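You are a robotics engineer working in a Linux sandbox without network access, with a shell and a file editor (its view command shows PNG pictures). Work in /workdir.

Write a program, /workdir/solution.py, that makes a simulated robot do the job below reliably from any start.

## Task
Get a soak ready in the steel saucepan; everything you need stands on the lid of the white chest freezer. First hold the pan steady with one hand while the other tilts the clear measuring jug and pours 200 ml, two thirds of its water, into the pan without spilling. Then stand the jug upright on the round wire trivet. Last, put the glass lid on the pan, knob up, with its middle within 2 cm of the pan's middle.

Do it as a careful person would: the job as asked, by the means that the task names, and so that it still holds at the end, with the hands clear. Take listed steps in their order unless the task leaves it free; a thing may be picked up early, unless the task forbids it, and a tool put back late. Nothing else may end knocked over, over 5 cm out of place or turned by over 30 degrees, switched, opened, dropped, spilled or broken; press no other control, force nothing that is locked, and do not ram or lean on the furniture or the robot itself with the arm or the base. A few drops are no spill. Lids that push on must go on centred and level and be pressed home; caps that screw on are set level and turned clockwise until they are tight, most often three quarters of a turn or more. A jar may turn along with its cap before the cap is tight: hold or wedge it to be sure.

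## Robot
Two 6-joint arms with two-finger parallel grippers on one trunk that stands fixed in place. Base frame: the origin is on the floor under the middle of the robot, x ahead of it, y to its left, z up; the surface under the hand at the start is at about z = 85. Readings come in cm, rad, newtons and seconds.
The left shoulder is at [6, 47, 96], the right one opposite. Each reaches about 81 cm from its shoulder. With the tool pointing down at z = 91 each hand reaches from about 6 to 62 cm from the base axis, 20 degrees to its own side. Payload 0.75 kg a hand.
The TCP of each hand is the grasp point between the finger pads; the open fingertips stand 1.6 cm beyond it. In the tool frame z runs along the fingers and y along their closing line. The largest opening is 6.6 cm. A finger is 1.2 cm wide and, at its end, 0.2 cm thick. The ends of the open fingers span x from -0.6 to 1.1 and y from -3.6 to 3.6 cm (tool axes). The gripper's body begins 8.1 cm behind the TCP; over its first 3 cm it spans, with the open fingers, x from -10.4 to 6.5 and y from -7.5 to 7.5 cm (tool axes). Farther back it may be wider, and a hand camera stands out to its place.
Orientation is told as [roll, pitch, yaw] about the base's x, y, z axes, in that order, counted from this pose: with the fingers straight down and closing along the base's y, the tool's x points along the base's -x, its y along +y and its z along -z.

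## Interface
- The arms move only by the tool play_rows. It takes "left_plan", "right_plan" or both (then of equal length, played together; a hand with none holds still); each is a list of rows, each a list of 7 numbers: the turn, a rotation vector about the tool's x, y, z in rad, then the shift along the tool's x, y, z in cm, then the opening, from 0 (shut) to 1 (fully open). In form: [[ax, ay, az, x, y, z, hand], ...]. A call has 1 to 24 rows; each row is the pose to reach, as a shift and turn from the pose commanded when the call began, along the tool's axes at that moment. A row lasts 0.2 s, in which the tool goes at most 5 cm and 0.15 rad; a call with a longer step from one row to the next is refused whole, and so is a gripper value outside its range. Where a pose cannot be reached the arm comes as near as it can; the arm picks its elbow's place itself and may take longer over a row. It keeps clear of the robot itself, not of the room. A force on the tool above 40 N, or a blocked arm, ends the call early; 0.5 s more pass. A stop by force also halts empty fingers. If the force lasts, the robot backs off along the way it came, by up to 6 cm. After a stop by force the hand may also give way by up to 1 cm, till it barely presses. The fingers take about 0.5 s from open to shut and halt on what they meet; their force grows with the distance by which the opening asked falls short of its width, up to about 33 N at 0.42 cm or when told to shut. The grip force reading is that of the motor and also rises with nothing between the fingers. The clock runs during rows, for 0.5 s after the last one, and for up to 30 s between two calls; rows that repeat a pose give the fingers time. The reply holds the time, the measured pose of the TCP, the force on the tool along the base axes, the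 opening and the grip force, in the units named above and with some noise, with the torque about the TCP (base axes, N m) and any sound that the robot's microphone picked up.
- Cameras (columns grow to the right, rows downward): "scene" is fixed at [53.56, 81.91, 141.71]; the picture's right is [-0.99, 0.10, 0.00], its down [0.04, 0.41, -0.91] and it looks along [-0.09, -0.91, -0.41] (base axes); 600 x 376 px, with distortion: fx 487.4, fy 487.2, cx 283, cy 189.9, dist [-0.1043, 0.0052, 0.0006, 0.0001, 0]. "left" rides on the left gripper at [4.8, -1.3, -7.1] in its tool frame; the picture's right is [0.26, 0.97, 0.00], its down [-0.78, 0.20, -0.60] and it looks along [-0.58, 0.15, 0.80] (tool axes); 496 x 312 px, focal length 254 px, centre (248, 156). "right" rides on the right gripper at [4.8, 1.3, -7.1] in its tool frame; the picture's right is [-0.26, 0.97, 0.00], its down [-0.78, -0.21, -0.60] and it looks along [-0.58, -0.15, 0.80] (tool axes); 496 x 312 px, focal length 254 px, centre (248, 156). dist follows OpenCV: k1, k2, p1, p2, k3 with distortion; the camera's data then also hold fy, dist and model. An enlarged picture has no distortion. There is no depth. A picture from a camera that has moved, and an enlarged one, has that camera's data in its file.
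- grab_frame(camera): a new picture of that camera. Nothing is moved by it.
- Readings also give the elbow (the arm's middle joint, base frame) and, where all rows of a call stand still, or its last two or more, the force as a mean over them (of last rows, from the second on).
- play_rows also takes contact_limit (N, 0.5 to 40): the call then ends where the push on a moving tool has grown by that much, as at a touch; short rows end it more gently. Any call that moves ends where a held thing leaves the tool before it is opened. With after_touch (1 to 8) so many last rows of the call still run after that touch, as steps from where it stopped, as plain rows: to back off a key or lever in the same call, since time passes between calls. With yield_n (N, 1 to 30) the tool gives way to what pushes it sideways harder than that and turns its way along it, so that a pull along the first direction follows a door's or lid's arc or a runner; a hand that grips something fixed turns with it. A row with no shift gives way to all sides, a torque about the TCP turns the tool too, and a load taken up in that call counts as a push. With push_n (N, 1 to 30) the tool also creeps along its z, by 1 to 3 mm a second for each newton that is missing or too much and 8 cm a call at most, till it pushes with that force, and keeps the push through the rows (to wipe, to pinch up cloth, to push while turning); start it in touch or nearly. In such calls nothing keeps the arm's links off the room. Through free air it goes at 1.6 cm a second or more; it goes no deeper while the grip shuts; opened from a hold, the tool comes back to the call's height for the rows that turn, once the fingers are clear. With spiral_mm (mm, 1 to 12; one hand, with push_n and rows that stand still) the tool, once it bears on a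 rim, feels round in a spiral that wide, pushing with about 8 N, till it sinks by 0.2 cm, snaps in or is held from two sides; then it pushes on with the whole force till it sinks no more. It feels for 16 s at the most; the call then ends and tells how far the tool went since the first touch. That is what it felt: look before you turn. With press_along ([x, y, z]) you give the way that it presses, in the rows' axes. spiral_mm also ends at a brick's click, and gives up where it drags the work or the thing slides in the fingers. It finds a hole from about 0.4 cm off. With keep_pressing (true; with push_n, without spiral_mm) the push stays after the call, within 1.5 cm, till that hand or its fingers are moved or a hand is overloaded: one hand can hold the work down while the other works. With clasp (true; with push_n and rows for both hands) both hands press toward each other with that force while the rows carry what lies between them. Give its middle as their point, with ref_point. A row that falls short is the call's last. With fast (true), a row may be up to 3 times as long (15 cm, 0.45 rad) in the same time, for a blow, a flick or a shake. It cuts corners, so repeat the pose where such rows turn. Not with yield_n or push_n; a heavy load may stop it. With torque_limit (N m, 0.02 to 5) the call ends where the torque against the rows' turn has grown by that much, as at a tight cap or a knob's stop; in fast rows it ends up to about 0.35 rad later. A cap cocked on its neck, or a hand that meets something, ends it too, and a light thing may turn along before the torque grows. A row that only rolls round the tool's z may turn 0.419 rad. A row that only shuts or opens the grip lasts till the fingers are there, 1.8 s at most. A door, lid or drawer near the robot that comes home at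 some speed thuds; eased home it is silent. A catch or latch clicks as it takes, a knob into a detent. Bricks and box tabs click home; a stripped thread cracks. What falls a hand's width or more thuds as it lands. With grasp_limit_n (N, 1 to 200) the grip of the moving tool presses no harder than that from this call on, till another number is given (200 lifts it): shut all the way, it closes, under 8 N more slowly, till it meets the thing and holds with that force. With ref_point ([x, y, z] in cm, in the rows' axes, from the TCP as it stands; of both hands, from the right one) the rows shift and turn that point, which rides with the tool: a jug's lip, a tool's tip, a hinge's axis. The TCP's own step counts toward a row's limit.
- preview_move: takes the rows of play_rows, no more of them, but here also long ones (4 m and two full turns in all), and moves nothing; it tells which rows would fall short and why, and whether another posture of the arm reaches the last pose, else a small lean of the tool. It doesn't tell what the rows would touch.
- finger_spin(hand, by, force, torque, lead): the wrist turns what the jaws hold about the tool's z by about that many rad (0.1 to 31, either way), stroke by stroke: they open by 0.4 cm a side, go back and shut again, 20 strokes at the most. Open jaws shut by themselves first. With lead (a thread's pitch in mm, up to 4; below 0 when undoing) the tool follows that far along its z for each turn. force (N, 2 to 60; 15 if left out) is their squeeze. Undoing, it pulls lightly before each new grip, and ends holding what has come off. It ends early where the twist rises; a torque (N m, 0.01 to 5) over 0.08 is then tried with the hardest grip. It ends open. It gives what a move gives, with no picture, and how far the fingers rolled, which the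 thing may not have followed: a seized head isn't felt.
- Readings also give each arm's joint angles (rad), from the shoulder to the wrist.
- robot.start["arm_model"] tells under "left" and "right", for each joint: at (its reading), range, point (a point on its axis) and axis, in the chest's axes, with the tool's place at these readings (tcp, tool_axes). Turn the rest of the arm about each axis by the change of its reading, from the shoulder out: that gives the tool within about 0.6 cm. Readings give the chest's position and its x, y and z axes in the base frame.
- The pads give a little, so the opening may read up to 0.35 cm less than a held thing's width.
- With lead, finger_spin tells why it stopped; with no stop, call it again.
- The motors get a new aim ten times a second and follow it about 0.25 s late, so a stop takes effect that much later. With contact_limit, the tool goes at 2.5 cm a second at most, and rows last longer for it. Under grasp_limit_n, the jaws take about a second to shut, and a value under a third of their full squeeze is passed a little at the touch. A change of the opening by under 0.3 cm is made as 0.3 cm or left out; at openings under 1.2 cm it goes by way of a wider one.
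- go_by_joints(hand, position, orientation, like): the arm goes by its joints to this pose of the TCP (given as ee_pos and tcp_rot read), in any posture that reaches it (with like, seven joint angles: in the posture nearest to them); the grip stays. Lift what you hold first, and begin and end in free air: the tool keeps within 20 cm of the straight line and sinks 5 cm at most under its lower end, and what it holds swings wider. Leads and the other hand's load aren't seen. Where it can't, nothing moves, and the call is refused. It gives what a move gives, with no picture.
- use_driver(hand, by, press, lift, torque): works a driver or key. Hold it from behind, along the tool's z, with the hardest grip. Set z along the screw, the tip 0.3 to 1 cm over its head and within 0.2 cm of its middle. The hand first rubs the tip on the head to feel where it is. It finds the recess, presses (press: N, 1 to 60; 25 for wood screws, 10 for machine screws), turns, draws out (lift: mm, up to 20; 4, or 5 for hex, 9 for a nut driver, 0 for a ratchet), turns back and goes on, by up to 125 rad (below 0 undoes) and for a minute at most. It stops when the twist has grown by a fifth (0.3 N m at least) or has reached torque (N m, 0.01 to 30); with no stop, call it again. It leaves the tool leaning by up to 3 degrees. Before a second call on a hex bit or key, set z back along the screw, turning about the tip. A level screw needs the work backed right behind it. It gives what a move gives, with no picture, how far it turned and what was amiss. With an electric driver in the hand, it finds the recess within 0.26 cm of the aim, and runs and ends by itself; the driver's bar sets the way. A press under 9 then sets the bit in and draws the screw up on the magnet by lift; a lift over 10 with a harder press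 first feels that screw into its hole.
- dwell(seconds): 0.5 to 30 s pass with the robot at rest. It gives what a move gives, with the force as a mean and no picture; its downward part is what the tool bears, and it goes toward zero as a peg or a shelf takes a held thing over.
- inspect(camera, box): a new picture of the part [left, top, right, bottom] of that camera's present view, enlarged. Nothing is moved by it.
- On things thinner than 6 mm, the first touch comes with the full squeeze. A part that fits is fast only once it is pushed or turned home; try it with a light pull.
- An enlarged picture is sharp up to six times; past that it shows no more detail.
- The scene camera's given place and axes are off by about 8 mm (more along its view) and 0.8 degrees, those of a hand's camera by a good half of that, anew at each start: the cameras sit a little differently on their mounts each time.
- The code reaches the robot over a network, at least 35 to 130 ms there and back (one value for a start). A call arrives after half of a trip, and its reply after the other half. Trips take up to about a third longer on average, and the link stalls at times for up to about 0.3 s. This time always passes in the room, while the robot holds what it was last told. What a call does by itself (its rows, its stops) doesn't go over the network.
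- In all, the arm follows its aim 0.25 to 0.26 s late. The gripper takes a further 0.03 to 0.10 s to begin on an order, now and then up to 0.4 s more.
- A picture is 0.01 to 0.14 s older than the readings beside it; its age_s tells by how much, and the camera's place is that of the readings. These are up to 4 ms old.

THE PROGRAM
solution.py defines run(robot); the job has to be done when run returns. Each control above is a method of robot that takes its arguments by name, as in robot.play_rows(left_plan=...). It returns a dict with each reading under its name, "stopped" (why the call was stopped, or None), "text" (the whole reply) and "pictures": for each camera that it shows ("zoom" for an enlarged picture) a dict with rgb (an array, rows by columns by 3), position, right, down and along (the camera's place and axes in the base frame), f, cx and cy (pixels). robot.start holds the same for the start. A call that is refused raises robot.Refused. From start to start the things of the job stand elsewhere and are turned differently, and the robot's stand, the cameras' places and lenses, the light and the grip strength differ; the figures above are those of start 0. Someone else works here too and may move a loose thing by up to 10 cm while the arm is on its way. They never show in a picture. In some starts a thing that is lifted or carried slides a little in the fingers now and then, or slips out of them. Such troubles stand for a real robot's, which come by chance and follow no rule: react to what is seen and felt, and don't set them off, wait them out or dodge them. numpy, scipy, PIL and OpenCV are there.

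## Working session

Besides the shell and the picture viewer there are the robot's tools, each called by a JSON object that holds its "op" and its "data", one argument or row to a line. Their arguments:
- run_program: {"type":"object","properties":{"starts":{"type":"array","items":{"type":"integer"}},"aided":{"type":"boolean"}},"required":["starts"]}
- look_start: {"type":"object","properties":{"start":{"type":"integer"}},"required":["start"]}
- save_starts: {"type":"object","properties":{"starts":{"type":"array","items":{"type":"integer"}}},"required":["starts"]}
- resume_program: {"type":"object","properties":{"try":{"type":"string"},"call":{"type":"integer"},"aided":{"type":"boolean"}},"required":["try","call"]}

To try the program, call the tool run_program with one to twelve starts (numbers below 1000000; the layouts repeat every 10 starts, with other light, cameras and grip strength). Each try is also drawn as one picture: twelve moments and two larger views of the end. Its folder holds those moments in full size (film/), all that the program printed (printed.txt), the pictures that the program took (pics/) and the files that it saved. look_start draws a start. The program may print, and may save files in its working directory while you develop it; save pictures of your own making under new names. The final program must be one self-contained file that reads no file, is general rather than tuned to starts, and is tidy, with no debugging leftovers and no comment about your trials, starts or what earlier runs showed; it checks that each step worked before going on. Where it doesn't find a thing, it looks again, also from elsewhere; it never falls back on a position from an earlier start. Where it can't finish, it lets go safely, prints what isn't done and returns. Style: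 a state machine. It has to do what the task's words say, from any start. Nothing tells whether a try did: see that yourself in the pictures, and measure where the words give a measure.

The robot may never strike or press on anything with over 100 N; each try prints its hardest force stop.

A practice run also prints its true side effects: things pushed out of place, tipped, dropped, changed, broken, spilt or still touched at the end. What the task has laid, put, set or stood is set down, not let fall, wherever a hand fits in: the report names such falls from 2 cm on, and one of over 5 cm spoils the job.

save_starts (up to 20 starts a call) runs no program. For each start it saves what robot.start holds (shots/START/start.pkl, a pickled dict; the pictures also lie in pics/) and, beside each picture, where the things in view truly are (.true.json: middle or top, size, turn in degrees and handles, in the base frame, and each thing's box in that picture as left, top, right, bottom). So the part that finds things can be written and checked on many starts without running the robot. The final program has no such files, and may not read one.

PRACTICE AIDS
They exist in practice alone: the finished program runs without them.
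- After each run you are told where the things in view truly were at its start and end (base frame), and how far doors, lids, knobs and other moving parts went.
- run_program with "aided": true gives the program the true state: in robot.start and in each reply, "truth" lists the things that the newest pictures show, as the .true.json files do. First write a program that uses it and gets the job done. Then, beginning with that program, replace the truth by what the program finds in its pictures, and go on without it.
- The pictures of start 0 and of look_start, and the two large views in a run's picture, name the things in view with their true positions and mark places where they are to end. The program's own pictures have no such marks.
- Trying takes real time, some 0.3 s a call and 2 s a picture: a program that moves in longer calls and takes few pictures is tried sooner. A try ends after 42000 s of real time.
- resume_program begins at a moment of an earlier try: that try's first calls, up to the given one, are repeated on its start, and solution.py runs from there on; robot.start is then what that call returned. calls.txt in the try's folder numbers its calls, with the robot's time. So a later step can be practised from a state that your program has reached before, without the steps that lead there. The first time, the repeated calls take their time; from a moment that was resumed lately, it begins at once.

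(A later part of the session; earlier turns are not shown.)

```bash
cd /workdir; cat src/25_kin* src/30_vision*
```

```text
# ---------------------------------------------------------------- the arms' geometry

SHOULDER = {"left": np.array([6.0, 47.0, 96.0]), "right": np.array([6.0, -47.0, 96.0])}
JOINT_SIGN = {"left": np.array([-1, 1, 1, -1, 1, -1]), "right": np.ones(6)}
JOINT_RANGE = np.array([[-3.05, 3.05], [-1.81, 1.22], [0.04, 3.1], [-3.05, 3.05], [-1.83, 2.19], [-3.05, 3.05]])
ELBOW, FOREARM, HAND = np.array([5.95, 0.0, 30.0]), 30.0, 19.97
EASY_REACH, FULL_REACH = 56.5, 59.8
FINGERS_DOWN = np.diag([-1.0, 1.0, -1.0])
LENS = {"left": np.array([4.8, -1.3, -7.1]), "right": np.array([4.8, 1.3, -7.1])}
SIGHT = np.array([-math.sin(24 * DEG), 0.0, math.cos(24 * DEG)])


def pointing(heading, dip):
    """Tool axes with the fingers along a heading, dipping below the level, the camera underneath."""
    return rot_z(heading) @ rot_y(math.pi / 2 + dip)


def bearing(side, place):
    return heading_of(place - SHOULDER[side])


def wrist_of(tool):
    return tool.p - HAND * tool.R[:, 2]


def stretch(side, tool):
    return np.linalg.norm(wrist_of(tool) - SHOULDER[side])


def postures(side, tool):
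    """The sets of joint angles that reach a pose."""
    wrist, upper = wrist_of(tool) - SHOULDER[side], np.linalg.norm(ELBOW)
    cosine = (wrist @ wrist - upper ** 2 - FOREARM ** 2) / (2 * upper * FOREARM)
    if abs(cosine) > 1:
        return []
    waist, bend, crank = heading_of(wrist), math.acos(cosine), math.atan2(ELBOW[0], ELBOW[2])
    shoulder = (math.atan2(math.hypot(wrist[0], wrist[1]), wrist[2]) - crank
                - math.atan2(FOREARM * math.sin(bend), upper + FOREARM * cosine))
    M = (rot_z(waist) @ rot_y(shoulder + bend + crank)).T @ tool.R
    found = [JOINT_SIGN[side] * [waist, shoulder, bend + crank, math.atan2(s * M[1, 2], s * M[0, 2]),
                                 s * math.acos(np.clip(M[2, 2], -1, 1)), math.atan2(s * M[2, 1], -s * M[2, 0])]
             for s in (1, -1)]
    return [q for q in found if leeway(q) > 0]


def leeway(joints):
    """How far the joints stay from their stops, in rad."""
    return min(np.min(joints - JOINT_RANGE[:, 0]), np.min(JOINT_RANGE[:, 1] - joints))


def follow(side, path, joints):
    """The joint angles along a path of poses, or None where the arm cannot follow it smoothly."""
    found = []
    for tool in path:
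        options = postures(side, tool)
        if not options:
            return None
        joints = min(options, key=lambda q: np.abs(q - joints).sum())
        if found and np.abs(joints - found[-1]).max() > 1.2:
            return None
        found.append(joints)
    return np.array(found)


def ease(side, path, joints):
    """How well the arm can follow a path: below 0 it cannot, at 1 it has all the room it needs."""
    found = follow(side, path, joints)
    if found is None:
        return -1.0
    reach = (FULL_REACH - max(stretch(side, tool) for tool in path)) / 5
    return min(1.0, reach, min(map(leeway, found)) / 0.4, np.abs(found[:, 4]).min() / 0.6)


def drawn_in(side, tool):
    """The pose, moved towards the shoulder as far as is needed to reach it easily."""
    wrist = wrist_of(tool) - SHOULDER[side]
    excess = math.hypot(wrist[0], wrist[1]) - math.sqrt(max(EASY_REACH ** 2 - wrist[2] ** 2, 0.0))
    return shifted(tool, -max(excess, 0.0) * toward(heading_of(wrist)))


def viewpoint(side, place, distance, steepest):
    """A pose above the things from which the hand's camera sees a place clear of the fingers, or None."""
    for dip in np.arange(steepest, 44 * DEG, -5 * DEG):
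        R = pointing(bearing(side, place), dip)
        p = place - R @ (distance * SIGHT + LENS[side])
        tool = Pose(p + max(0.0, TABLE + 18 - p[2]) * UP, R)
        if stretch(side, tool) < EASY_REACH and postures(side, tool):
            return tool
    return None


# ---------------------------------------------------------------- fitting outlines to pictures

Fit = namedtuple("Fit", "p R score seen")


def merit(fit):
    """A fit's score, with the hidden part of the outline counted as a poor match."""
    return fit.score * max(fit.seen, 0.25) + 0.22 * (1 - fit.seen)


class View:
    """A picture with its camera, and the edge fields that outlines are matched against."""

    def __init__(self, picture):
        self.rgb = np.asarray(picture["rgb"], np.float32)
        self.size = self.rgb.shape[1::-1]
        self.eye = np.array(picture["position"], float)
        self.axes = np.array([picture["right"], picture["down"], picture["along"]], float)
        self.focal = np.array([picture["f"], picture.get("fy") or picture["f"]], float)
        self.centre = np.array([picture["cx"], picture["cy"]], float) - 0.5
        self.dist = picture.get("dist")
        self.clear = np.zeros(self.rgb.shape[:2], np.float32)
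        self.clear[2:-2, 2:-2] = 1
        self.fields = {}

    def project(self, points):
        local = (points - self.eye) @ self.axes.T
        depth = np.maximum(local[..., 2:], 0.5)
        flat = local[..., :2] / depth
        if self.dist is not None:
            r2 = np.minimum(np.sum(flat ** 2, -1, keepdims=True), 1.0)
            flat = flat * (1 + self.dist[0] * r2 + self.dist[1] * r2 ** 2)
        return flat * self.focal + self.centre

    def scale(self, point):
        """Pixels per cm at a point."""
        return self.focal[0] / max((point - self.eye) @ self.axes[2], 3.0)

    def hide(self, points, margin):
        """Leave out the part of the picture that a convex body covers."""
        hull = cv2.convexHull(np.clip(self.project(points), -4000, 4000).astype(np.int32))
        cv2.fillConvexPoly(self.clear, hull, 0)
        cv2.polylines(self.clear, [hull], True, 0, 2 * margin + 1)
        self.fields = {}

    def hide_arms(self, points):
        """Leave out what is black and lies round these points of the arms."""
        near = np.zeros(self.clear.shape, np.uint8)
        for point, pixel in zip(points, np.clip(self.project(points), -9000, 9000).astype(int).tolist()):
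            cv2.circle(near, pixel, int(10 * self.scale(point)), 1, -1)
        bright = cv2.GaussianBlur(self.rgb.max(-1), (0, 0), 1.0)
        black = near * (bright < 0.36 * np.percentile(bright, 90))
        self.clear[cv2.dilate(cv2.morphologyEx(black, cv2.MORPH_CLOSE, np.ones((9, 9))), np.ones((7, 7))) > 0] = 0
        self.fields = {}

    def field(self, kind, blur):
        """Edge direction and strength as a 2-vector; for EDGE the angle is doubled."""
        if (kind, blur) not in self.fields:
            if blur:
                found = cv2.GaussianBlur(self.field(kind, 0), (0, 0), blur) * math.hypot(blur, 1.0)
            else:
                found = self._edges(kind) * self.clear[..., None]
            self.fields[kind, blur] = found
        return self.fields[kind, blur]

    def _edges(self, kind):
        light = np.log(self.rgb + 25)
        if kind == WATER:
            image = cv2.GaussianBlur(light[..., 0] - light[..., 1:].mean(-1), (0, 0), 1.5)
        else:
            image = cv2.GaussianBlur(light.mean(-1), (0, 0), 0.7)
        gx, gy = cv2.Scharr(image, -1, 1, 0) / 32, cv2.Scharr(image, -1, 0, 1) / 32
        power = gx ** 2 + gy ** 2
        floor = {WATER: 0.004, DARK: 0.06}.get(kind, 0.004) ** 2 + 3 * np.median(power)
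        norm = floor + cv2.GaussianBlur(power, (0, 0), 2.5)
        if kind in (WATER, DARK):
            return np.dstack([gx, gy]) * (np.sqrt(power) / norm)[..., None] * 0.3
        return np.dstack([gx ** 2 - gy ** 2, 2 * gx * gy]) / norm[..., None] * 0.3

    @staticmethod
    def pick(image, pixels):
        shape = pixels.shape[:-1]
        flat = pixels.reshape(-1, shape[-1], 2).astype(np.float32)
        parts = [cv2.remap(image, flat[i:i + 30000], None, cv2.INTER_LINEAR) for i in range(0, len(flat), 30000)]
        return np.concatenate(parts).reshape(shape + image.shape[2:])


class Outline:
    """Short pieces of a thing's strokes, matched against a view for many poses at once."""

    def __init__(self, view, strokes, every=1):
        strokes = sorted(strokes, key=lambda s: s.kind)
        self.view = view
        self.ends = np.concatenate([np.stack([s.points[:-1], s.points[1:]]) for s in strokes], 1)[:, ::every]
        self.kind = np.concatenate([[s.kind] * (len(s.points) - 1) for s in strokes])[::every]
        self.weight = np.concatenate([[s.weight] * (len(s.points) - 1) for s in strokes])[::every]
        self.points = np.concatenate([self._bowed(s.points) for s in strokes])[::every]

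    @staticmethod
    def _bowed(points):
        """The middles of a stroke's pieces, on the smooth curve through its points."""
        bend = np.zeros_like(points)
        bend[1:-1] = points[:-2] + points[2:] - 2 * points[1:-1]
        return (points[:-1] + points[1:]) / 2 - (bend[:-1] + bend[1:]) / 16

    def place(self, p, R):
        """World points, pixels and outward image normals."""
        world = self.points @ R.transpose(0, 2, 1) + p[:, None]
        pixels = self.view.project(world)
        ahead = self.view.project(world + (self.ends[1] - self.ends[0]) @ R.transpose(0, 2, 1) * 0.05)
        return world, pixels, unit(ahead - pixels)[..., ::-1] * [-1, 1]

    def response(self, pixels, normals, blur):
        found = np.empty(pixels.shape[:-1], np.float32)
        for kind in np.unique(self.kind):
            part = self.kind == kind
            x, y = normals[..., part, 0], normals[..., part, 1]
            if kind == EDGE:
                x, y = x * x - y * y, 2 * x * y
            value = self.view.pick(self.view.field(kind, blur), pixels[..., part, :])
            found[..., part] = value[..., 0] * x + value[..., 1] * y
        return found

    def scores(self, p, R, blur):
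        found = []
        for i in range(0, len(p), 2000):
            _, pixels, normals = self.place(p[i:i + 2000], R[i:i + 2000])
            found.append(np.minimum(self.response(pixels, normals, blur), 0.6) @ self.weight)
        return np.concatenate(found) / (0.6 * self.weight.sum())

    def seen(self, p, R):
        return self.view.pick(self.view.clear, self.place(p, R)[1]) @ self.weight / self.weight.sum()

    def refine(self, p, R, guess, spread, reaches):
        """Draw each pose onto the nearest edges, held loosely to its guess."""
        view, steps = self.view, np.linspace(-2, 2, 9)
        middle = self.points.mean(0)
        for reach in reaches:
            world, pixels, normals = self.place(p, R)
            offsets = steps * reach
            found = self.response(pixels[:, None] + offsets[:, None, None] * normals[:, None], normals[:, None],
                                  1.0 if reach < 3 else 2.0)
            pull = np.maximum(found, 0) ** 3 * np.exp(-steps ** 2 / 3)[:, None]
            total = pull.sum(1)
            miss = np.sum(pull * offsets[:, None], 1) / (total + 1e-9)
            trust = self.weight * total / (total + 0.05) / (6 * reach ** 2)
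            local = (world - view.eye) @ view.axes.T
            depth = np.maximum(local[..., 2:], 0.5)
            slope = np.concatenate([normals, -np.sum(normals * local[..., :2], -1, keepdims=True) / depth], -1)
            slope = slope @ view.axes * view.focal[0] / depth
            pivot = p + R @ middle
            rows = np.concatenate([slope, np.cross(world - pivot[:, None], slope)], -1)
            weighted = (rows * trust[..., None]).transpose(0, 2, 1)
            astray = np.concatenate([pivot - guess.p - guess.R @ middle, turn_of(R @ np.swapaxes(guess.R, -1, -2))], -1)
            step = np.linalg.solve(weighted @ rows + np.diag(spread ** -2.0),
                                   1.5 * weighted @ miss[..., None] - (astray / spread ** 2)[..., None])[..., 0]
            R = turn(step[:, 3:]) @ R
            p = pivot + step[:, :3] - R @ middle
        return p, R


def spread_of(flat, height, tilt, heading):
    return np.array([flat, flat, height, tilt * DEG, tilt * DEG, heading * DEG]) + 1e-4


def eye_of(view, pose):
    return pose.R.T @ (view.eye - pose.p)


def polish(view, shape, pose, guess, spread, reaches=(2, 1.5, 1.2, 1, 1, 1)):
    outline = Outline(view, shape(eye_of(view, pose)))
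    p, R = outline.refine(pose.p[None], pose.R[None], guess, spread, reaches)
    seen = float(outline.seen(p, R)[0])
    return Fit(p[0], R[0], float(outline.scores(p, R, 1.0)[0]) / max(seen, 0.25), seen)


def distinct(outline, p, R, scores, count, gap):
    """Indices of the best poses that differ in the picture by more than `gap` pixels."""
    order = np.argsort(-scores)[:40 * count]
    pixels = outline.place(p[order], R[order])[1][:, ::4]
    chosen, free = [], np.ones(len(order), bool)
    while free.any() and len(chosen) < count:
        best = int(np.argmax(free))
        chosen.append(order[best])
        free &= np.linalg.norm(pixels - pixels[best], axis=-1).mean(1) > gap
    return np.array(chosen)


def fit_near(view, shape, guess, spread, tries=9000):
    """The pose of a thing that lies within about twice `spread` of the guess."""
    strokes = shape(eye_of(view, guess))
    coarse, fine = Outline(view, strokes, 2), Outline(view, strokes)
    middle = fine.points.mean(0)
    offsets = np.random.default_rng(0).normal(size=(tries, 6)) * spread
    offsets[0] = 0
    R = turn(offsets[:, 3:]) @ guess.R
    p = guess.p + guess.R @ middle + offsets[:, :3] - R @ middle
    blur = 5.0 if view.scale(guess.p + guess.R @ middle) * spread[0] > 14 else 3.0
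    best = distinct(coarse, p, R, coarse.scores(p, R, blur), 40, blur)
    p, R = fine.refine(p[best], R[best], guess, spread, (blur, blur, blur, 3, 3, 2.5, 2, 2, 1.5, 1.5))
    astray = np.concatenate([p + R @ middle - guess.p - guess.R @ middle, turn_of(R @ guess.R.T)], -1) / spread
    best = np.argmax(fine.scores(p, R, 1.0) - 0.003 * np.sum(astray ** 2, -1))
    return polish(view, shape, Pose(p[best], R[best]), guess, spread)


def find_round(view, shape, low, high, heights, spread, count=12):
    """Fits of a round thing that stands anywhere between two corners, the best first."""
    middle = standing((np.asarray(low) + high) / 2)
    blur = 3.0
    step = max(0.35, 1.2 * blur / view.scale(middle.p))
    x, y, z = np.meshgrid(np.arange(low[0], high[0], step), np.arange(low[1], high[1], step), heights)
    p = np.stack([x.ravel(), y.ravel(), z.ravel()], -1)
    facing = np.arctan2(view.eye[1] - p[:, 1], view.eye[0] - p[:, 0]) - heading_of(view.eye - middle.p)
    R = turn(facing[:, None] * UP)
    coarse = Outline(view, shape(eye_of(view, middle)), 2)
    fits = []
    for i in distinct(coarse, p, R, coarse.scores(p, R, blur), count, 2 * blur):
        start = Pose(p[i], R[i])
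        guess = standing(p[i], facing[i], np.mean(heights))
        fits.append(polish(view, shape, start, guess, spread, (4, 4, 3, 3, 2, 2, 1.5, 1.2, 1, 1)))
    return sorted(fits, key=lambda fit: -fit.score * max(fit.seen, 0.25) ** 0.5)


def fit_turned(view, shape, body, guess, spread):
    """Fits of a thing whose round body has been found, for each likely way it is turned, the best first."""
    lean = levelling(body.R).T
    headings = np.arange(0, 360, 4) * DEG
    scores = []
    for heading in headings:
        pose = Pose(body.p, lean @ rot_z(heading))
        scores.append(Outline(view, shape(eye_of(view, pose))).scores(pose.p[None], pose.R[None], 2.0)[0])
    scores = np.array(scores)
    peaks = np.flatnonzero((scores >= np.roll(scores, 1)) & (scores >= np.roll(scores, -1)))
    loose = np.r_[spread[:5], 10 * DEG]
    return sorted((polish(view, shape, Pose(body.p, lean @ rot_z(heading)), Pose(guess.p, rot_z(heading)), loose,
                          (3, 2.5, 2, 2, 1.5, 1.2, 1, 1))
                   for heading in headings[peaks[np.argsort(-scores[peaks])[:5]]]), key=merit, reverse=True)


def water_level(view, pose):
    """The height of the water on the axis of a jug that is about upright, and how clearly it shows."""
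    levels = np.arange(0.6, 6.0, 0.02)
    scores = []
    for level in levels:
        outline = Outline(view, jug_water(UP * 100, level))
        p, R = (pose.p + level * (pose.R[:, 2] - UP))[None], np.eye(3)[None]
        scores.append(outline.scores(p, R, 1.5)[0] / max(outline.seen(p, R)[0], 0.5))
    best = int(np.argmax(scores))
    return levels[best], scores[best]
```

```bash
cd /workdir; cat src/35_pour* src/40_arm* src/50_look*; cat dev/hooks.py
```

```text
# ---------------------------------------------------------------- pouring

ASKED, STATED_FILL, SHORT_MEASURE = 200.0, 300.0, 20.0
CREST, OUTFLOW = 12.7, 105.0            # where the spout begins, and ml/s for a head of 1 cm over it
WRIST_GIVE = 0.7                        # degrees by which the soft wrist tips the jug beyond its readings
POUR_PATH = np.array([                  # degrees of tilt; the lip's distance from the pan's middle; its height
    [0, 14.0, 20.0], [25, 10.0, 18.0], [50, 3.5, 14.8], [58, 3.5, 13.2], [70, 3.5, 12.0], [85, 3.5, 11.4]])


def pouring(pan_place, heading, degrees):
    """The jug's pose on its way to and from the pour."""
    short, height = (np.interp(degrees, POUR_PATH[:, 0], POUR_PATH[:, i]) for i in (1, 2))
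    R = rot_z(heading) @ rot_y(degrees * DEG)
    return Pose(pan_place.p + height * UP - short * toward(heading) - R @ LIP, R)


def retained(degrees, heads):
    """What the tilted jug holds when the water stands by these heights over the spout's crest."""
    z = np.arange(JUG_FLOOR + 0.05, JUG_HEIGHT, 0.1)
    radius, sine, cosine = water_radius(z), math.sin(degrees * DEG), math.cos(degrees * DEG)
    surface = CREST * cosine - water_radius(CREST) * sine + np.asarray(heads, float)[..., None]
    shore = np.clip((z * cosine - surface) / (sine * radius), -1, 1)
    return 0.1 * np.sum(radius ** 2 * (np.arccos(shore) - shore * np.sqrt(1 - shore ** 2)), -1)


def ready_tilt(volume):
    """A tilt in degrees that is well short of pouring."""
    return next((degrees for degrees in range(50, 10, -2) if retained(degrees + 8, 0) > volume), 10)


def pour_tilts(ready, top):
    """The tilt for each row: down to the top tilt, a pause, and briskly back to cut the stream."""
    rows = math.ceil((top - ready) / 6.5)
    return np.r_[np.linspace(ready, top, rows + 1)[1:], [top] * 6, np.linspace(top, ready, rows + 1)[1:]]


def left_after(volume, ready, top):
    heads = np.linspace(0, 4, 21)
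    for degrees in np.repeat(pour_tilts(ready, top), 2):
        head = np.interp(volume, retained(degrees, heads), heads)
        volume -= 0.1 * OUTFLOW * head ** 2 / (1 + 0.1 * head)
    return volume


def top_tilt(volume, wanted, ready):
    """The tilt in degrees that leaves the wanted volume in the jug."""
    tops = np.arange(86.0, ready + 5, -2)
    return float(np.interp(wanted, [left_after(volume, ready, top) for top in tops], tops))


# ---------------------------------------------------------------- the arms

FULL_OPENING = 6.6
CLEAR = TABLE + 25                      # hands travel above this height
PARK = {side: Pose(np.array([22.0, y, 116.0]), FINGERS_DOWN) for side, y in (("left", 22.0), ("right", -22.0))}


class Setback(Exception):
    """A step did not go as planned."""


class NoWay(Setback):
    """The arm cannot go there; nothing has moved."""


class Arm:
    """An arm and its camera. `pose` is where it reads to be, `aim` where it was last sent."""

    def __init__(self, robot, side):
        self.robot, self.side = robot, side
        self.read(robot.start)
        self.aim, self.opening, self.load, self.load_in_hand = self.pose, 1.0, None, None
        view = View(robot.grab_frame(camera=side)["pictures"][side])
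        fit = fit_near(view, lambda eye: fingers(self.gap), self.pose, spread_of(0.4, 0.4, 0.2, 0.2), 1500)
        self.lens_error = relative(self.pose, fit).p if fit.score > 0.45 else np.zeros(3)

    def read(self, reply):
        position, angles, self.force, joints = (np.array(reply[f"{self.side}_{name}"], float)
                                                for name in ("ee_pos", "tcp_rot", "ft_force", "joint angles"))
        self.pose = Pose(position, Rotation.from_euler("xyz", angles).as_matrix() @ FINGERS_DOWN)
        self.gap = float(reply[f"{self.side}_finger_gap"])
        self.joints = np.delete(joints, 2)
        self.reply = reply

    def spine(self):
        """Points along the arm, from its foot to its fingers."""
        shoulder = SHOULDER[self.side]
        knots = [shoulder - 12 * UP, shoulder, self.reply[f"{self.side}_elbow"], wrist_of(self.pose), self.pose.p]
        return np.concatenate([np.linspace(a, b, 6) for a, b in zip(knots, knots[1:])])

    def view(self):
        view = View(self.robot.grab_frame(camera=self.side)["pictures"][self.side])
        view.eye -= self.pose.R @ self.lens_error
        for body in finger_bodies(self.gap):
            view.hide(self.pose.p + body @ self.pose.R.T, 4)
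        return view

    def levelled(self, fit):
        """Where a standing thing is, given that its seeming lean is the error of the hand's own."""
        level = levelling(fit.R)
        return Pose(self.pose.p + level @ (fit.p - self.pose.p), level @ fit.R)

    def call(self, control, aim, **arguments):
        try:
            self.read(control(**arguments))
        except self.robot.Refused as refusal:
            raise NoWay(f"the {self.side} arm refused a move: {refusal}") from refusal
        self.aim = self.pose if self.reply["stopped"] else aim
        if self.reply["stopped"]:
            raise Setback(f"the {self.side} arm was stopped: {self.reply['stopped']}")

    def play(self, aims, **options):
        for i in range(0, len(aims), 24):
            steps = [relative(self.aim, aim) for aim in aims[i:i + 24]]
            rows = [[*turn_of(step.R).tolist(), *step.p.tolist(), self.opening] for step in steps]
            self.call(self.robot.play_rows, aims[i:i + 24][-1], **{f"{self.side}_plan": rows}, **options)

    def glide(self, aims, speed=2.5):
        """Send the hand through some aims on straight lines, by `speed` cm a row."""
        rows, last = [], self.aim
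        for aim in aims:
            swing = turn_of(last.R.T @ aim.R)
            count = math.ceil(max(np.linalg.norm(aim.p - last.p) / speed,
                                  np.linalg.norm(swing) / min(0.14, 0.06 * speed), 1))
            rows += [Pose(last.p + t * (aim.p - last.p), last.R @ turn(t * swing))
                     for t in np.arange(1, count + 1) / count]
            last = aim
        self.play(rows)

    def aim_for(self, pose):
        """The aim that makes up for the soft joints' present sag."""
        return Pose(self.aim.p + pose.p - self.pose.p, pose.R @ self.pose.R.T @ self.aim.R)

    def sweep(self, poses, speed=2.5):
        self.glide([self.aim_for(pose) for pose in poses], speed)

    def reach(self, pose, speed=2.0, passes=3, within=0.2):
        """Go to a pose and correct until the readings agree with it."""
        for _ in range(passes):
            self.sweep([pose], speed)
            miss = relative(pose, self.pose)
            if np.linalg.norm(miss.p) < within and np.linalg.norm(turn_of(miss.R)) < within * 6 * DEG:
                return
        if np.linalg.norm(miss.p) > 3.0:
            raise Setback(f"the {self.side} hand stays {np.linalg.norm(miss.p):.0f} cm from where it should be")

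    def above(self, pose, height=CLEAR):
        return drawn_in(self.side, shifted(pose, max(height - pose.p[2], 0.0) * UP))

    def travel(self, pose):
        """Take the empty hand to a pose by way of the free air above the things."""
        if self.pose.p[2] < CLEAR - 3:
            self.glide([self.above(self.aim)], 3.5)
        over = self.above(pose)
        options = postures(self.side, over)
        if not options:
            raise NoWay(f"the {self.side} arm cannot reach that far")
        joints = min(options, key=lambda q: np.abs(q - self.joints).sum())
        self.call(self.robot.go_by_joints, over, hand=self.side, position=over.p.tolist(),
                  orientation=Rotation.from_matrix(over.R @ FINGERS_DOWN).as_euler("xyz").tolist(),
                  like=np.insert(joints, 2, 0.0).tolist())
        if np.linalg.norm(pose.p - over.p) > 0.3:
            self.glide([pose], 3.0)

    @property
    def parked(self):
        return np.linalg.norm(self.pose.p - PARK[self.side].p) < 2.0

    def park(self):
        if not self.parked:
            self.travel(PARK[self.side])

    def open(self, opening):
        self.load = None
        if abs(opening * FULL_OPENING - self.gap) > 0.3 or opening != self.opening:
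            self.opening = opening
            self.play([self.aim] * 4, grasp_limit_n=200)

    def grip(self, thing, gaps, shift=np.zeros(3), force=200):
        """Shut the fingers, and make sure by their gap that they hold the thing."""
        self.opening = 0.0
        self.play([shifted(self.aim, min(1.0, i / 3) * shift) for i in range(1, 8)], grasp_limit_n=force)
        if not gaps[0] < self.gap < gaps[1]:
            raise Setback(f"the {self.side} hand has missed the {thing.name}")
        self.load, self.load_in_hand = thing, relative(self.pose, thing.place)

    def load_pose(self):
        return compose(self.pose, self.load_in_hand)

    def check_grip(self, reply):
        """Raise if the readings show that the fingers have lost their load."""
        self.read(reply)
        if self.load and self.gap < 0.2:
            thing, self.load = self.load, None
            thing.place = self.load_pose()
            raise Setback(f"the {self.side} hand has lost the {thing.name}")

    def set_down(self, drop):
        """Lower the load by about `drop` cm, and on in steps until it sinks no more."""
        start = self.pose.p
        self.glide([shifted(self.aim, -max(drop - 1.0, 0.0) * UP)], 0.8)
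        heights = [self.pose.p[2]]
        for _ in range(14):
            drift = (self.pose.p - start) * LEVEL
            self.glide([shifted(self.aim, -0.6 * UP - 0.5 * drift)], 0.35)
            heights.append(self.pose.p[2])
            steps = 2 if start[2] - heights[-1] > 1.0 else 5        # joint friction delays the start
            if len(heights) > steps and heights[-1 - steps] - heights[-1] < 0.13 * steps:
                self.glide([shifted(self.aim, 0.45 * steps * UP)])
                return
        raise Setback(f"nothing bears the {self.load.name}")

    def withdraw(self, opening):
        """Open the fingers and back away from whatever is between them."""
        self.open(opening)
        if self.pose.p[2] < CLEAR - 3:
            away = backed(self.aim, 5.0 if self.aim.R[2, 2] < -0.9 else 7.0)
            self.glide([away], 1.2)
            self.glide([self.above(away)], 3.5)


# ---------------------------------------------------------------- finding the things

TABLE_CORNERS = (28.0, -36.0), (80.0, 42.0)
SEARCH_SPOTS = [np.array([x, y, TABLE]) for x in (42.0, 64.0) for y in (-20.0, 2.0, 24.0)]
SCENE_SPREAD = spread_of(2.0, 1.2, 0.7, 0.1)


def on_pan(pose):
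    return pose.p[2] > TABLE + LID_SEAT / 2


class Thing:
    """A thing's outlines, how it is best looked at, and where it is known to stand."""

    def __init__(self, name, body, shape, middle, size, distance, dip, sure, bulk=None):
        self.name, self.body, self.shape = name, body, shape
        self.middle, self.size = np.array(middle, float), size
        self.distance, self.dip = distance, dip * DEG
        self.sure_in_scene, self.sure_in_hand = sure
        self.bulk = bulk
        self.place, self.clarity = None, 0.0

    def middle_at(self, pose):
        return pose.p + pose.R @ self.middle

    def whole_fit(self, view, body, guess, spread):
        """The fit of all of the thing, given that of its round body."""
        return body if self.shape is self.body else fit_turned(view, self.shape, body, guess, spread)[0]

    def mistaken(self, view, fit):
        """Whether a fit of the lid is only the pan's rim, which has no knob."""
        return (self.shape is lid and on_pan(fit)
                and Outline(view, knob(eye_of(view, fit))).scores(fit.p[None], fit.R[None], 1.0)[0] < 0.4)


class Scene:
    """The fixed camera. `error` is by how much it places things differently from the hands."""

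    def __init__(self, robot, arms, blockers):
        self.robot, self.arms, self.blockers = robot, arms, blockers
        self.whole = View(robot.grab_frame(camera="scene")["pictures"]["scene"])
        self.error, self.errors, self.sighted = np.zeros(3), {}, {}

    def zoom(self, thing, place, half):
        """An enlarged picture of `half` cm above and below a place, less what hides the thing there."""
        size = np.array(self.whole.size)
        reach = np.minimum(half * self.whole.scale(place) * np.array([1.6, 1.0]), size / 2)
        centre = np.clip(self.whole.project(place), reach, size - reach)
        box = np.round(np.r_[centre - reach, centre + reach]).astype(int).tolist()
        view = View(self.robot.inspect(camera="scene", box=box)["pictures"]["zoom"])
        spines = np.concatenate([arm.spine() for arm in self.arms])
        view.hide_arms(spines[(spines - place) @ view.axes[2] < (np.inf if thing.name == "jug" else half)])
        for other in self.blockers:
            pose = self.sighted.get(other.name) or other.place
            if pose and other is not thing and (thing.name == "trivet" or (pose.p - place) @ view.axes[2] < -5):
                view.hide(pose.p + other.bulk, 3)
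        return view

    def confirm(self, thing, pose, height):
        """The thing's fit if it stands within a few cm of a pose, else None."""
        guess = standing(pose.p, heading_of(pose.R[:, 0]), height)
        view = self.zoom(thing, guess.p + thing.middle[2] * UP, thing.size)
        fit = thing.whole_fit(view, fit_near(view, thing.body, guess, SCENE_SPREAD, 4000), guess, SCENE_SPREAD)
        return fit if fit.score > thing.sure_in_scene and fit.seen > 0.35 and not thing.mistaken(view, fit) else None

    def find(self, thing):
        """Look where the thing was, then all over the table; tell whether its place is now known."""
        fit = thing.place and self.confirm(thing, shifted(thing.place, self.error), thing.place.p[2])
        height = thing.place.p[2] if fit else TABLE
        if not fit:
            view = self.zoom(thing, np.array([52.0, 0.0, TABLE + 3]), 24)
            candidates = find_round(view, thing.body, *TABLE_CORNERS, [TABLE], spread_of(3, 1, 0.7, 0.1))
            fit = next(filter(None, (self.confirm(thing, pose, TABLE) for pose in candidates[:3])), None)
        self.sighted[thing.name] = fit
        if fit:
            thing.place = standing(fit.p - self.error, heading_of(fit.R[:, 0]), height)
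        return fit is not None

    def shows_moved(self, thing):
        """Whether the thing plainly stands somewhere else than when this camera last saw it."""
        before, place = self.sighted.get(thing.name), thing.place
        if not before:
            return False
        if self.find(thing) and apart(self.sighted[thing.name].p, before.p) > 3.0:
            return True
        self.sighted[thing.name], thing.place = before, place
        return False

    def compare(self, thing):
        """Learn this camera's error from a thing whose place a hand has just found."""
        fit = self.sighted.get(thing.name)
        if fit and apart(fit.p, thing.place.p) < 4.5:
            self.errors[thing.name] = fit.p - thing.place.p
            self.error = np.mean(list(self.errors.values()), 0)


def search(view, thing, spot):
    """The best fit of a thing in a hand's view of a spot, or None."""
    spread = spread_of(3, 1.5, 3, 0.1)
    body = find_round(view, thing.body, spot[:2] - 14, spot[:2] + 14, [spot[2] - 1, spot[2] + 1.5], spread)[0]
    found = thing.whole_fit(view, body, standing(body.p, 0, spot[2]), spread)
    if found.score < thing.sure_in_hand or found.seen < 0.45 or thing.mistaken(view, found):
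        found = None
    if thing.place and apart(thing.place.p, spot) < 1:
        spread, tries = (spread_of(2.0, 1.3, 8, 4), 30000) if on_pan(thing.place) else (spread_of(2.0, 1.3, 3, 4), 9000)
        expected = fit_near(view, thing.shape, thing.place, spread, tries)
        if expected.score > 0.28 and not thing.mistaken(view, expected):
            return found if found and merit(found) > merit(expected) + 0.04 else expected
    return found


def track(view, thing, expected, least):
    """The thing's fit close to where it is expected, or None if it does not show clearly there."""
    near = fit_near(view, thing.shape, expected, spread_of(1.2, 1.0, 2.2, 2.5), 6000)
    far = fit_near(view, thing.shape, expected, spread_of(5.0, 0.7, 1.2, 2.0))
    if far.score > least and merit(far) > merit(near) + 0.04 and apart(far.p, near.p) > 2.5:
        raise Setback(f"the {thing.name} is no longer where it was")
    return near if near.score > least and near.seen > 0.1 else None




# ================================================================ development hooks
import pickle, time, traceback, builtins
np.set_printoptions(precision=2, suppress=True, linewidth=200)
LOG, TRUTH, NOTES = [], {}, []
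DEV = dict(pour=True, stop=None)
#DEVFLAGS


class Spy:
    def __init__(s, robot):
        s.robot, s.start, s.Refused, s.last, s.n = robot, robot.start, robot.Refused, robot.start, 0
        TRUTH.update({o['name']: o for o in robot.start.get('truth', [])})

    def __getattr__(s, name):
        def call(**kw):
            r = getattr(s.robot, name)(**kw)
            s.n += 1
            TRUTH.update({o['name']: o for o in r.get('truth', [])})
            if 'clock' in r: s.last = r
            LOG.append(dict(kind='call', n=s.n, state=JOB[0].state.name if JOB else '', name=name, kw=kw, reply=r,
                            last={k: v for k, v in s.last.items() if k.startswith(('left', 'right', 'clock'))},
                            truth=dict(TRUTH)))
            return r
        return call


JOB = []
DEPTH = [0]
def spy_on(name):
    inner = globals()[name]
    def outer(view, *a, **k):
        DEPTH[0] += 1
        t = time.process_time()
        try: r = inner(view, *a, **k)
        finally: DEPTH[0] -= 1
        if DEPTH[0] == 0:
            sh = a[0]; sh = getattr(getattr(sh, 'func', sh), '__name__', '')
            pl = lambda x: [pl(y) for y in x] if isinstance(x, list) else (dict(x._asdict()) if hasattr(x, '_asdict') else x)
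            LOG.append(dict(kind='fit', fn=name, shape=sh, result=pl(r), eye=view.eye.copy(), cpu=time.process_time() - t,
                            args=[pl(x) for x in a if not callable(x)], state=JOB[0].state.name if JOB else '',
                            clear=np.packbits(view.clear > 0)))
        return r
    globals()[name] = outer
for _n in ('fit_near', 'find_round', 'fit_turned', 'water_level', 'polish'): spy_on(_n)


def state_hook(name):
    inner = getattr(Job, name)
    def outer(self):
        if DEV['stop'] == name: return State.END
        t = self.robot.last.get('clock')
        NOTES.append(f"{name}@{self.robot.n}/{t}")
        try: return inner(self)
        finally:
            LOG.append(dict(kind='state', name=name, truth=dict(TRUTH), error=self.scene.error.copy(), volume=self.volume, fill=self.fill,
                            places={x.name: x.place and tuple(x.place[:2]) for x in (self.jug, self.pan, self.lid, self.trivet)}))
    setattr(Job, name, outer)
for _s in State:
    if _s is not State.END: state_hook(_s.name.lower())

_sight = Job.sight_jug
def sight_hook(self):
    before = tuple(self.carry.jug_at(self.right.pose))
    r = _sight(self)
    LOG.append(dict(kind='sight', state=self.state.name, before=before, after=tuple(self.carry.jug_at(self.right.pose)), ok=r is not None, truth=dict(TRUTH),
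                    pan=tuple(self.pan.place), error=self.scene.error.copy()))
    return r
Job.sight_jug = sight_hook

if not DEV['pour']:
    top_tilt = lambda volume, wanted, ready: ready + 1.0
    SHORT_MEASURE = 1000
    _set = Job.set_volume
    Job.set_volume = lambda self, v: _set(self, self.fill)

if DEV.get('short'):
    _top = top_tilt
    def top_tilt(volume, wanted, ready):
        return _top(volume, wanted, ready)
    WRIST_GIVE = DEV['short']

if DEV.get('room'):
    _room = gripper_room
    gripper_room = lambda tool, place: _room(tool, place) - max(0, place.p[0] - 41) * 2

if DEV.get('droplid'):
    _hover = Job.hover_lid
    def hover_hook(self):
        _hover(self)
        if self.visits[State.PLACE_LID] == 1:
            self.left.reach(shifted(self.left.pose, np.array(DEV['droplid'])), 1.0, passes=1)
            self.left.opening = 1.0; self.left.play([self.left.aim] * 4)
            self.lid.place = self.left.load_pose(); self.left.load = None
            raise Setback('dev drop')
    Job.hover_lid = hover_hook

if DEV.get('dropjug'):
    _carry = Job.carry_jug
    def carry_hook(self, goal):
        _carry(self, goal)
        if self.state.name == DEV['dropjug'] and self.visits[self.state] == 1:
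            self.right.opening = 0.6; self.right.play([self.right.aim] * 4)
            self.jug.place = self.right.load_pose(); self.right.load = None
            raise Setback('dev drop')
    Job.carry_jug = carry_hook


def run(robot):
    spy = Spy(robot)
    try:
        JOB.append(Job(spy))
        if DEV.get('lid_only'):
            j = JOB[0]; j.left.park(); j.right.park()
            for t in (j.pan, j.lid): j.scene.find(t)
            j.undone = ['putting the lid on']; j.state = State.TAKE_LID
        JOB[0].run()
    except Exception:
        print(traceback.format_exc()[-900:])
    finally:
        print(' '.join(NOTES), spy.last.get('clock'))
        pickle.dump(LOG, open('log.pkl', 'wb'))
```

```bash
cd /workdir; cat /tmp/pt.py; ls -d runs/* tries/* 2>/dev/null | tail -20; ls
```

```text
# tilt of the jug round the pour: program's estimate, truth (from the box height and handle), commanded
import sys;sys.path.insert(0,'/workdir/dev')
from lg import *
for run in sum((runs(p) for p in sys.argv[1:]),[]):
    L=load(run);C=None;out=[];prev=None
    for e in L:
        if e['kind']=='sight': C=tool_of(last['last'],'right').R.T@e['after'][1];ok=e['ok']
        if e['kind']=='state' and e['name']=='survey': out.append(f"fill {e['fill']:.0f}")
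        if e['kind']=='fit' and e['fn']=='water_level' and e['state']=='MEASURE': out.append(f"W{volume_at(e['result'][0]):.0f}/{e['result'][1]:.2f}")
        if e['kind']=='call':
            last=e
            if e['state']=='POUR' and C is not None and e['name']=='play_rows':
                o=e['truth']['measuring jug'];t=tool_of(e['last'],'right');est=tilt_of(t.R@C)/DEG
                if o['tilt']>44:
                    J=tj(e['truth']);lip=J.p+J.R@LIP-truth(e['truth'],'pan').p
                    out.append(f"{e['n']}@{e['last']['clock']} est{est:.1f} true{o['tilt']} g{e['last']['right_finger_gap']:.2f}"+(f" lip{np.round(lip,1)}" if o['tilt']>60 else ''))
    print(run[-3:],' | '.join(out))
runs/013_start102
runs/014_start102
runs/015_start108
runs/016_start113
runs/016_start115
runs/016_start117
runs/016_start118
runs/016_start119
runs/018_start120
runs/019_start120
runs/020_start120
runs/021_start118
runs/021_start120
runs/021_start121
runs/021_start124
runs/021_start126
runs/022_start130
runs/022_start134
runs/023_start132
runs/023_start137
build.sh
dev
pics
runs
shots
solution.py
src
start0
```

```bash
cd /workdir; cat /tmp/aim.py; cat dev/mock.py | head -80
```

```text
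# at the sightings near the pour: errors of the jug's lip relative to the pan, by readings and by the scene camera; tilt errors
import sys;sys.path.insert(0,'/workdir/dev')
from lg import *
A=[]
for run in sum((runs(p) for p in sys.argv[1:]),[]):
    L=load(run);pf=None;out=[]
    for i,e in enumerate(L):
        if e['kind']=='call': c=e
        if e['kind']=='fit' and e['shape']=='pan' and e['state'] in('SURVEY','HOLD_PAN') and c['name']=='inspect' and res(e).score>.5: pf=res(e).p-truth(c['truth'],'pan').p
        if e['kind']=='fit' and e['shape']=='jug': f=e
        if e['kind']=='sight' and e['state']=='POUR' and e['truth']['measuring jug']['tilt']>35:
            J=tj(e['truth']);P=truth(e['truth'],'pan');fit=res(f);u=unit(J.R[:,2]*LEVEL);ax=np.cross(UP,u)
            tool=tool_of(c['last'],'right');pe=e['pan'][0]-P.p
            mid=lambda X:X[0]+X[1]@JUG_HOLD.p
            rd=(tool.p-mid(J)-pe)@u;sc=(mid(fit)-mid(J)-pf)@u;us=(mid(e['after'])-mid(J)-pe)@u
            te=tilt_of(fit.R)/DEG-e['truth']['measuring jug']['tilt']
            out.append(f"rd{rd:+.1f} sc{sc:+.1f} used{us:+.1f} tilt{te:+.1f} s{fit.score:.2f}");A.append([rd,sc,us,te])
    print(run[:3],run[-3:],'cam',f['eye'].round(),' | '.join(out[:4]))
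A=np.array(A);print(A.mean(0),A.std(0),np.corrcoef(A[:,0],A[:,1])[0,1])
"""Kinematic stand-in for the robot: catches plain errors and unreachable moves in the state machine."""
import sys;sys.path.insert(0,'/workdir/dev')
import vt
from vt import *
import base
class Refused(Exception): pass
class Mock:
    Refused=Refused
    def __init__(s,start,events=None):
        s.S=start_of(start);s.start=s.S;T=start_truth(start);s.W={n:truth(T,n) for n in('jug','pan','lid','trivet')}
        s.W['jug']=standing(s.W['jug'].p,heading_of(s.W['jug'].R[:,0]));s.vol=300
        s.aim={h:Pose(np.array(s.S[h+'_ee_pos']),base.rpy(s.S[h+'_tcp_rot'])) for h in('left','right')};s.pose=dict(s.aim)
        s.q={h:np.delete(s.S[h+'_joint angles'],2) for h in s.aim};s.gap={h:6.6 for h in s.aim};s.held={h:None for h in s.aim};s.t=0;s.F={h:0 for h in s.aim};s.n=0
        s.events=events or {};s.worst=[0,9,9];s.cam=None
    def reply(s,stopped=None):
        r={'stopped':stopped,'clock':s.t}
        for h in s.aim:
            r.update({h+'_ee_pos':s.pose[h].p,h+'_tcp_rot':base.to_rpy(s.pose[h].R),h+'_ft_force':[0,0,s.F[h]],h+'_finger_gap':s.gap[h],h+'_elbow':SHOULDER[h]+30*UP,h+'_joint angles':np.insert(s.q[h],2,0)})
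        return r
    def go(s,h,P,smooth=True):
        s.aim[h]=P;s.F[h]=0
        if s.held[h]:
            n,rel=s.held[h];o=compose(P,rel)
            floor=85+(1.5 if n=='jug' and apart(o.p,s.W['trivet'].p)<11 else 8.6 if n=='lid' and apart(o.p,s.W['pan'].p)<5 else 0)
            if o.p[2]<floor: s.F[h]=6*(floor-o.p[2]);P=shifted(P,(floor-o.p[2])*UP)
            if n=='pan' and apart(s.W['lid'].p,s.W['pan'].p)<3: s.W['lid']=shifted(s.W['lid'],(compose(P,rel).p-s.W['pan'].p))
            s.W[n]=compose(P,rel)
            if n=='jug':
                hs=np.linspace(0,4,21);d=tilt_of(o.R)/DEG
                if d>30:
                    for _ in range(2): hd=np.interp(s.vol,retained(d,hs),hs);s.vol-=.1*OUTFLOW*hd**2/(1+.1*hd)
        if s.gap[h]<.1 and not s.held[h]:
            for _ in range(60):
                loc=relative(s.W['jug'],compose(P,Pose(NUDGING_PART,np.eye(3)))).p
                if not(loc[2]<15 and -10.5<loc[0]<-6 and abs(loc[1])<2.5): break
                s.W['jug']=swivelled(s.W['jug'],np.sign(loc[1])*.5*DEG)
        o=postures(h,P)
        if not o: print('  UNREACHABLE',h,s.job.state.name,P.p,round(stretch(h,P),1));s.pose[h]=P;return
        q=min(o,key=lambda q:np.abs(q-s.q[h]).sum())
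        if smooth and np.abs(q-s.q[h]).max()>.6: print('  JUMP',h,s.job.state.name,s.q[h],q)
        if (stretch(h,P)>58 or leeway(q)<.15 or abs(q[4])<.15) and getattr(s,'said',0)!=(h,s.job.state): s.said=(h,s.job.state);print('  tight',h,s.job.state.name,P.p,round(stretch(h,P),1),q)
        s.worst=[max(s.worst[0],stretch(h,P)),min(s.worst[1],leeway(q)),min(s.worst[2],abs(q[4]))]
        s.q[h]=q;s.pose[h]=P
    def play_rows(s,left_plan=None,right_plan=None,**k):
        h='left' if left_plan else 'right';rows=np.array(left_plan or right_plan);a=s.aim[h];last=a;assert len(rows)<=24
        s.n+=1;key=(s.job.state.name,s.job.visits[s.job.state]);s.cnt=getattr(s,'cnt',Counter());s.cnt[key]+=1
        ev=s.events.get(key+(s.cnt[key],))
        if ev and ev(s,h): return s.reply('mock stop')
        for r in rows:
            P=compose(a,Pose(r[3:6],turn(r[:3])));d=relative(last,P)
            if np.linalg.norm(d.p)>5 or np.linalg.norm(turn_of(d.R))>.15: raise Refused('long row')
            s.go(h,P);last=P;s.t+=.2
        s.t+=.6
        if h=='right' and s.job.state.name=='POUR':
            for _ in range(3): s.go(h,P)
        if rows[-1,6]>0: s.gap[h]=6.6*rows[-1,6];s.held[h]=None
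        elif not s.held[h] and s.gap[h]>0:
            s.gap[h]=0
            for n,pt,g in(('jug',JUG_HOLD.p,1),('pan',PAN_HOLD.p,2.2),('lid',5.2*UP,3.9)):
                loc=relative(s.W[n],s.pose[h]).p
                if (np.linalg.norm(loc-pt)<2 if pt is not None else abs(np.hypot(*loc[:2])-5.65)<1.5 and 11<loc[2]<15):
                    s.gap[h]=g;s.held[h]=n,relative(s.pose[h],s.W[n]);break
        return s.reply()
    def go_by_joints(s,hand,position,orientation,like):
        assert len(like)==7
        s.go(hand,Pose(np.array(position),base.rpy(orientation)),False);s.t+=2.5;return s.reply()
    def dwell(s,seconds): s.t+=seconds;return s.reply()
    def grab_frame(s,camera): s.cam=camera;return {'pictures':{camera:s.S['pictures'][camera]}}
    def inspect(s,camera,box): return {'pictures':{'zoom':s.S['pictures']['scene']}}
def trial(start,events=None,prep=None):
    m=Mock(start,events);G=vt.__dict__
    if prep: prep(m)
    def of(shape):
        n=getattr(shape,'func',shape).__name__.replace('round_','').replace('_band','');return n
    def near(view,shape,guess,spread,tries=0):
        n=of(shape)
        if n not in m.W: return Fit(guess.p,guess.R,.7,1)
        o=m.W[n];return Fit(o.p,o.R,.7,1) if np.linalg.norm(o.p-guess.p)<2.5*spread[0]+1 else Fit(guess.p,guess.R,.1,1)
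    G['fit_near']=near;G['polish']=lambda v,sh,p,g,sp:near(v,sh,g,sp)
    G['find_round']=lambda v,sh,lo,hi,hs,sp:[(lambda o:Fit(o.p,o.R,.7,1) if np.all(o.p[:2]>lo)and np.all(o.p[:2]<hi) else Fit(np.r_[lo,85.],np.eye(3),.1,1))(m.W[of(sh)])]
```

```bash
cd /workdir; python3 /tmp/aim.py 016 018 019 020 021 023 2>&1 | cut -c1-260; python3 /tmp/pt.py 021 023 | cut -c1-700
```

```text
/tmp/aim.py:19: RuntimeWarning: Mean of empty slice.
  A=np.array(A);print(A.mean(0),A.std(0),np.corrcoef(A[:,0],A[:,1])[0,1])
numpy/_core/_methods.py:144: RuntimeWarning: invalid value encountered in scalar divide
  ret = ret.dtype.type(ret / rcount)
numpy/_core/_methods.py:222: RuntimeWarning: Degrees of freedom <= 0 for slice
  ret = _var(a, axis=axis, dtype=dtype, out=out, ddof=ddof,
numpy/_core/_methods.py:180: RuntimeWarning: invalid value encountered in divide
  arrmean = um.true_divide(arrmean, div, out=arrmean,
numpy/_core/_methods.py:214: RuntimeWarning: invalid value encountered in scalar divide
  ret = ret.dtype.type(ret / rcount)
Traceback (most recent call last):
  File "/tmp/aim.py", line 19, in <module>
    A=np.array(A);print(A.mean(0),A.std(0),np.corrcoef(A[:,0],A[:,1])[0,1])
                                                       ~^^^^^
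IndexError: too many indices for array: array is 1-dimensional, but 2 were indexed
```

```bash
cd /workdir; cat dev/lg.py | head -40; ls runs/021_start118 | head
```

```text
import sys;sys.path.insert(0,'/workdir/dev')
from vt import *
import base
def load(run): return pickle.load(open(f'/workdir/runs/{run}/log.pkl','rb'))
def runs(pat): return [f.split('/')[-2] for f in sorted(glob.glob(f'/workdir/runs/{pat}/log.pkl'))]
def tool_of(r,h): return Pose(np.array(r[h+'_ee_pos']),base.rpy(r[h+'_tcp_rot']))
def tj(T):
    o=T['measuring jug'];c=np.array(o['centre']);h=np.array(o['handles'][0])-c;t=o['tilt']*DEG
    psi=np.arctan2(-h[1],-h[0]);e=np.arctan2(h[2],np.hypot(h[0],h[1]))-np.arctan2(.75,8.05)
    if t>35*DEG: psi=(o['yaw']+180)*DEG;e=t
    R=rot_z(psi)@rot_y(e);return Pose(c-R@[-1.35,0,7.25],R)
def tru(T,n): return tj(T) if n=='jug' else truth(T,n)
def pics(L):
    "yields (call entry, view with the mask used, fits made on it)"
    cur=None
    for e in L:
        if e['kind']=='call' and e['reply'].get('pictures'):
            if cur: yield cur
            cur=(e,[])
        elif e['kind']=='fit' and cur: cur[1].append(e)
    if cur: yield cur
def view_of(e,f=None):
    v=View(list(e['reply']['pictures'].values())[0])
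    if f: v.eye=f['eye'].copy();v.clear=np.unpackbits(f['clear'])[:v.clear.size].reshape(v.clear.shape).astype(np.float32)
    return v
def res(f):
    r=f['result'];r=r[0] if isinstance(r,list) else r
    return Fit(**r) if isinstance(r,dict) else r
def trace(run,a=0,b=999,fits=True):
    for e in load(run):
        if e['kind']=='call':
            n=e['n'];T=e['truth']
            if not a<=n<=b: continue
            r=e['reply'];kw=e['kw']
            if 'clock' in r:
                h=kw.get('hand') or('left' if 'left_plan' in kw else 'right');rows=kw.get(h+'_plan')
                print(n,e['state'],e['name'][:4],h[0],len(rows) if rows else '',r['clock'],np.array(r[h+'_ee_pos']),'gap',r[h+'_finger_gap'],'F',np.array(r[h+'_ft_force']),'q',np.delete(r[h+'_joint angles'],2),r['stopped'] or '')
            else: print(n,e['state'],e['name'],kw.get('camera'),{k.split()[-1][:3]:(o.get('centre'),o.get('yaw'),o.get('tilt')) for o in r.get('truth',[]) for k in [o['name']] if k in('measuring jug','saucepan lid')} if not fits else '')
        elif e['kind']=='fit' and a<=n<=b and fits:
            f=res(e);nm=e['shape'].replace('round_','').replace('_band','')
calls.txt
film
film.png
log.pkl
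pics
printed.txt
solution.py
```

```bash
cd /workdir; python3 /tmp/aim.py '016*' '018*' '019*' '020*' '021*' '023*' 2>&1 | cut -c1-260; python3 /tmp/pt.py '021*' '023*' | cut -c1-800
```

```text
016 113 cam [ 31. -32. 117.] 
016 115 cam [ 31. -24. 116.] 
016 117 cam [ 33. -22. 115.] 
016 118 cam [ 31. -26. 117.] 
016 119 cam [ 35. -22. 117.] 
018 120 cam [ 45. -21. 111.] rd+0.4 sc+0.0 used+0.1 tilt+0.3 s0.57 | rd+0.6 sc-0.3 used+0.1 tilt+0.4 s0.55
021 118 cam [ 46. -23. 111.] rd+0.3 sc+0.5 used+0.3 tilt-0.1 s0.72 | rd+0.3 sc+0.7 used+0.3 tilt-0.1 s0.63
021 120 cam [ 45. -21. 112.] rd+0.3 sc-0.1 used-0.0 tilt+0.5 s0.62 | rd+0.3 sc+0.3 used-0.1 tilt-0.8 s0.49
021 121 cam [ 47. -20. 111.] rd-1.9 sc-0.2 used-1.4 tilt-0.1 s0.61 | rd-1.5 sc-0.6 used-1.5 tilt-1.6 s0.44
021 124 cam [ 46. -22. 111.] rd+0.7 sc-1.2 used+0.2 tilt-0.2 s0.65 | rd+0.8 sc-1.3 used+0.3 tilt-1.3 s0.57
021 126 cam [ 47. -28. 113.] rd-1.3 sc-0.4 used-1.2 tilt-0.7 s0.65 | rd-1.2 sc-0.6 used-1.2 tilt-0.4 s0.62
023 132 cam [ 33. -11. 110.] rd+3.1 sc-0.0 used+2.2 tilt+0.6 s0.55 | rd+3.0 sc+0.0 used+2.1 tilt-0.6 s0.44 | rd+3.0 sc+0.4 used+2.1 tilt-5.3 s0.40 | rd+3.3 sc-0.3 used+2.1 tilt-1.3 s0.40
023 137 cam [ 46. -22. 111.] rd+2.4 sc+0.8 used+2.0 tilt+0.0 s0.43 | rd+2.3 sc+0.8 used+2.0 tilt-1.3 s0.47 | rd+2.3 sc+0.2 used+1.7 tilt-2.1 s0.42 | rd+2.4 sc+0.8 used+2.0 tilt-0.4 s0.47
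[ 0.97 -0.04  0.61 -0.72] [1.62 0.6  1.28 1.27] 0.38593897812796324
118 fill 301 | 101@101.1 est43.9 true45 g0.57 | 103@102.7 est50.0 true51 g0.57 | 105@104.9 est76.5 true78 g0.57 lip[ 0.3 -4.  10.9] | 106@107.3 est51.0 true52 g0.56 | W82/0.63
120 fill 296 | 52@49.9 est49.8 true50 g0.49 | 54@51.9 est76.8 true77 g0.49 lip[ 1.3 -3.1 12.1] | 55@54.1 est51.0 true51 g0.48 | W92/0.53
121 fill 296 | 51@49.1 est49.8 true50 g0.55 | 53@51.1 est76.6 true78 g0.55 lip[ 1.5 -1.7 11.8] | 54@53.2 est51.4 true53 g0.53 | W86/0.57
124 fill 299 | 72@70.0 est49.6 true50 g0.56 | 74@71.9 est77.3 true78 g0.56 lip[ 0.4 -4.2 12. ] | 75@74.3 est51.5 true52 g0.56 | W82/0.55
126 fill 299 | 55@51.3 est49.9 true50 g0.59 | 57@53.2 est76.3 true77 g0.59 lip[ 1.4 -1.9 12.1] | 58@55.4 est51.1 true51 g0.59 | W89/0.64
132 fill 296 | 54@52.4 est49.9 true50 g0.58 | 56@54.2 est73.4 true73 g0.58 lip[ 0.2 -5.7 12.3] | 57@56.2 est51.2 true51 g0.58 | W144/0.57 | 65@68.3 est44.1 true45 g0.58 | 67@70.2 est49.7 true53 g0.51 | 69@72.2 est75.7 true77 g0.51 lip[ 0.3 -5.9 12.1] | 70@74.4 est51.4 true53 g0.48 | W78/0.80
137 fill 299 | 70@71.4 est49.8 true50 g0.61 | 72@73.4 est73.2 true74 g0.61 lip[ 0.8 -5.5 12.2] | 73@75.4 est51.2 true52 g0.61 | W130/0.63 | 83@88.4 est50.0 true52 g0.61 | 85@90.2 est73.9 true74 g0.61 lip[ 0.6 -5.4 12.1] | 86@92.1 est51.5 true51 g0.61 | W102/0.64
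```

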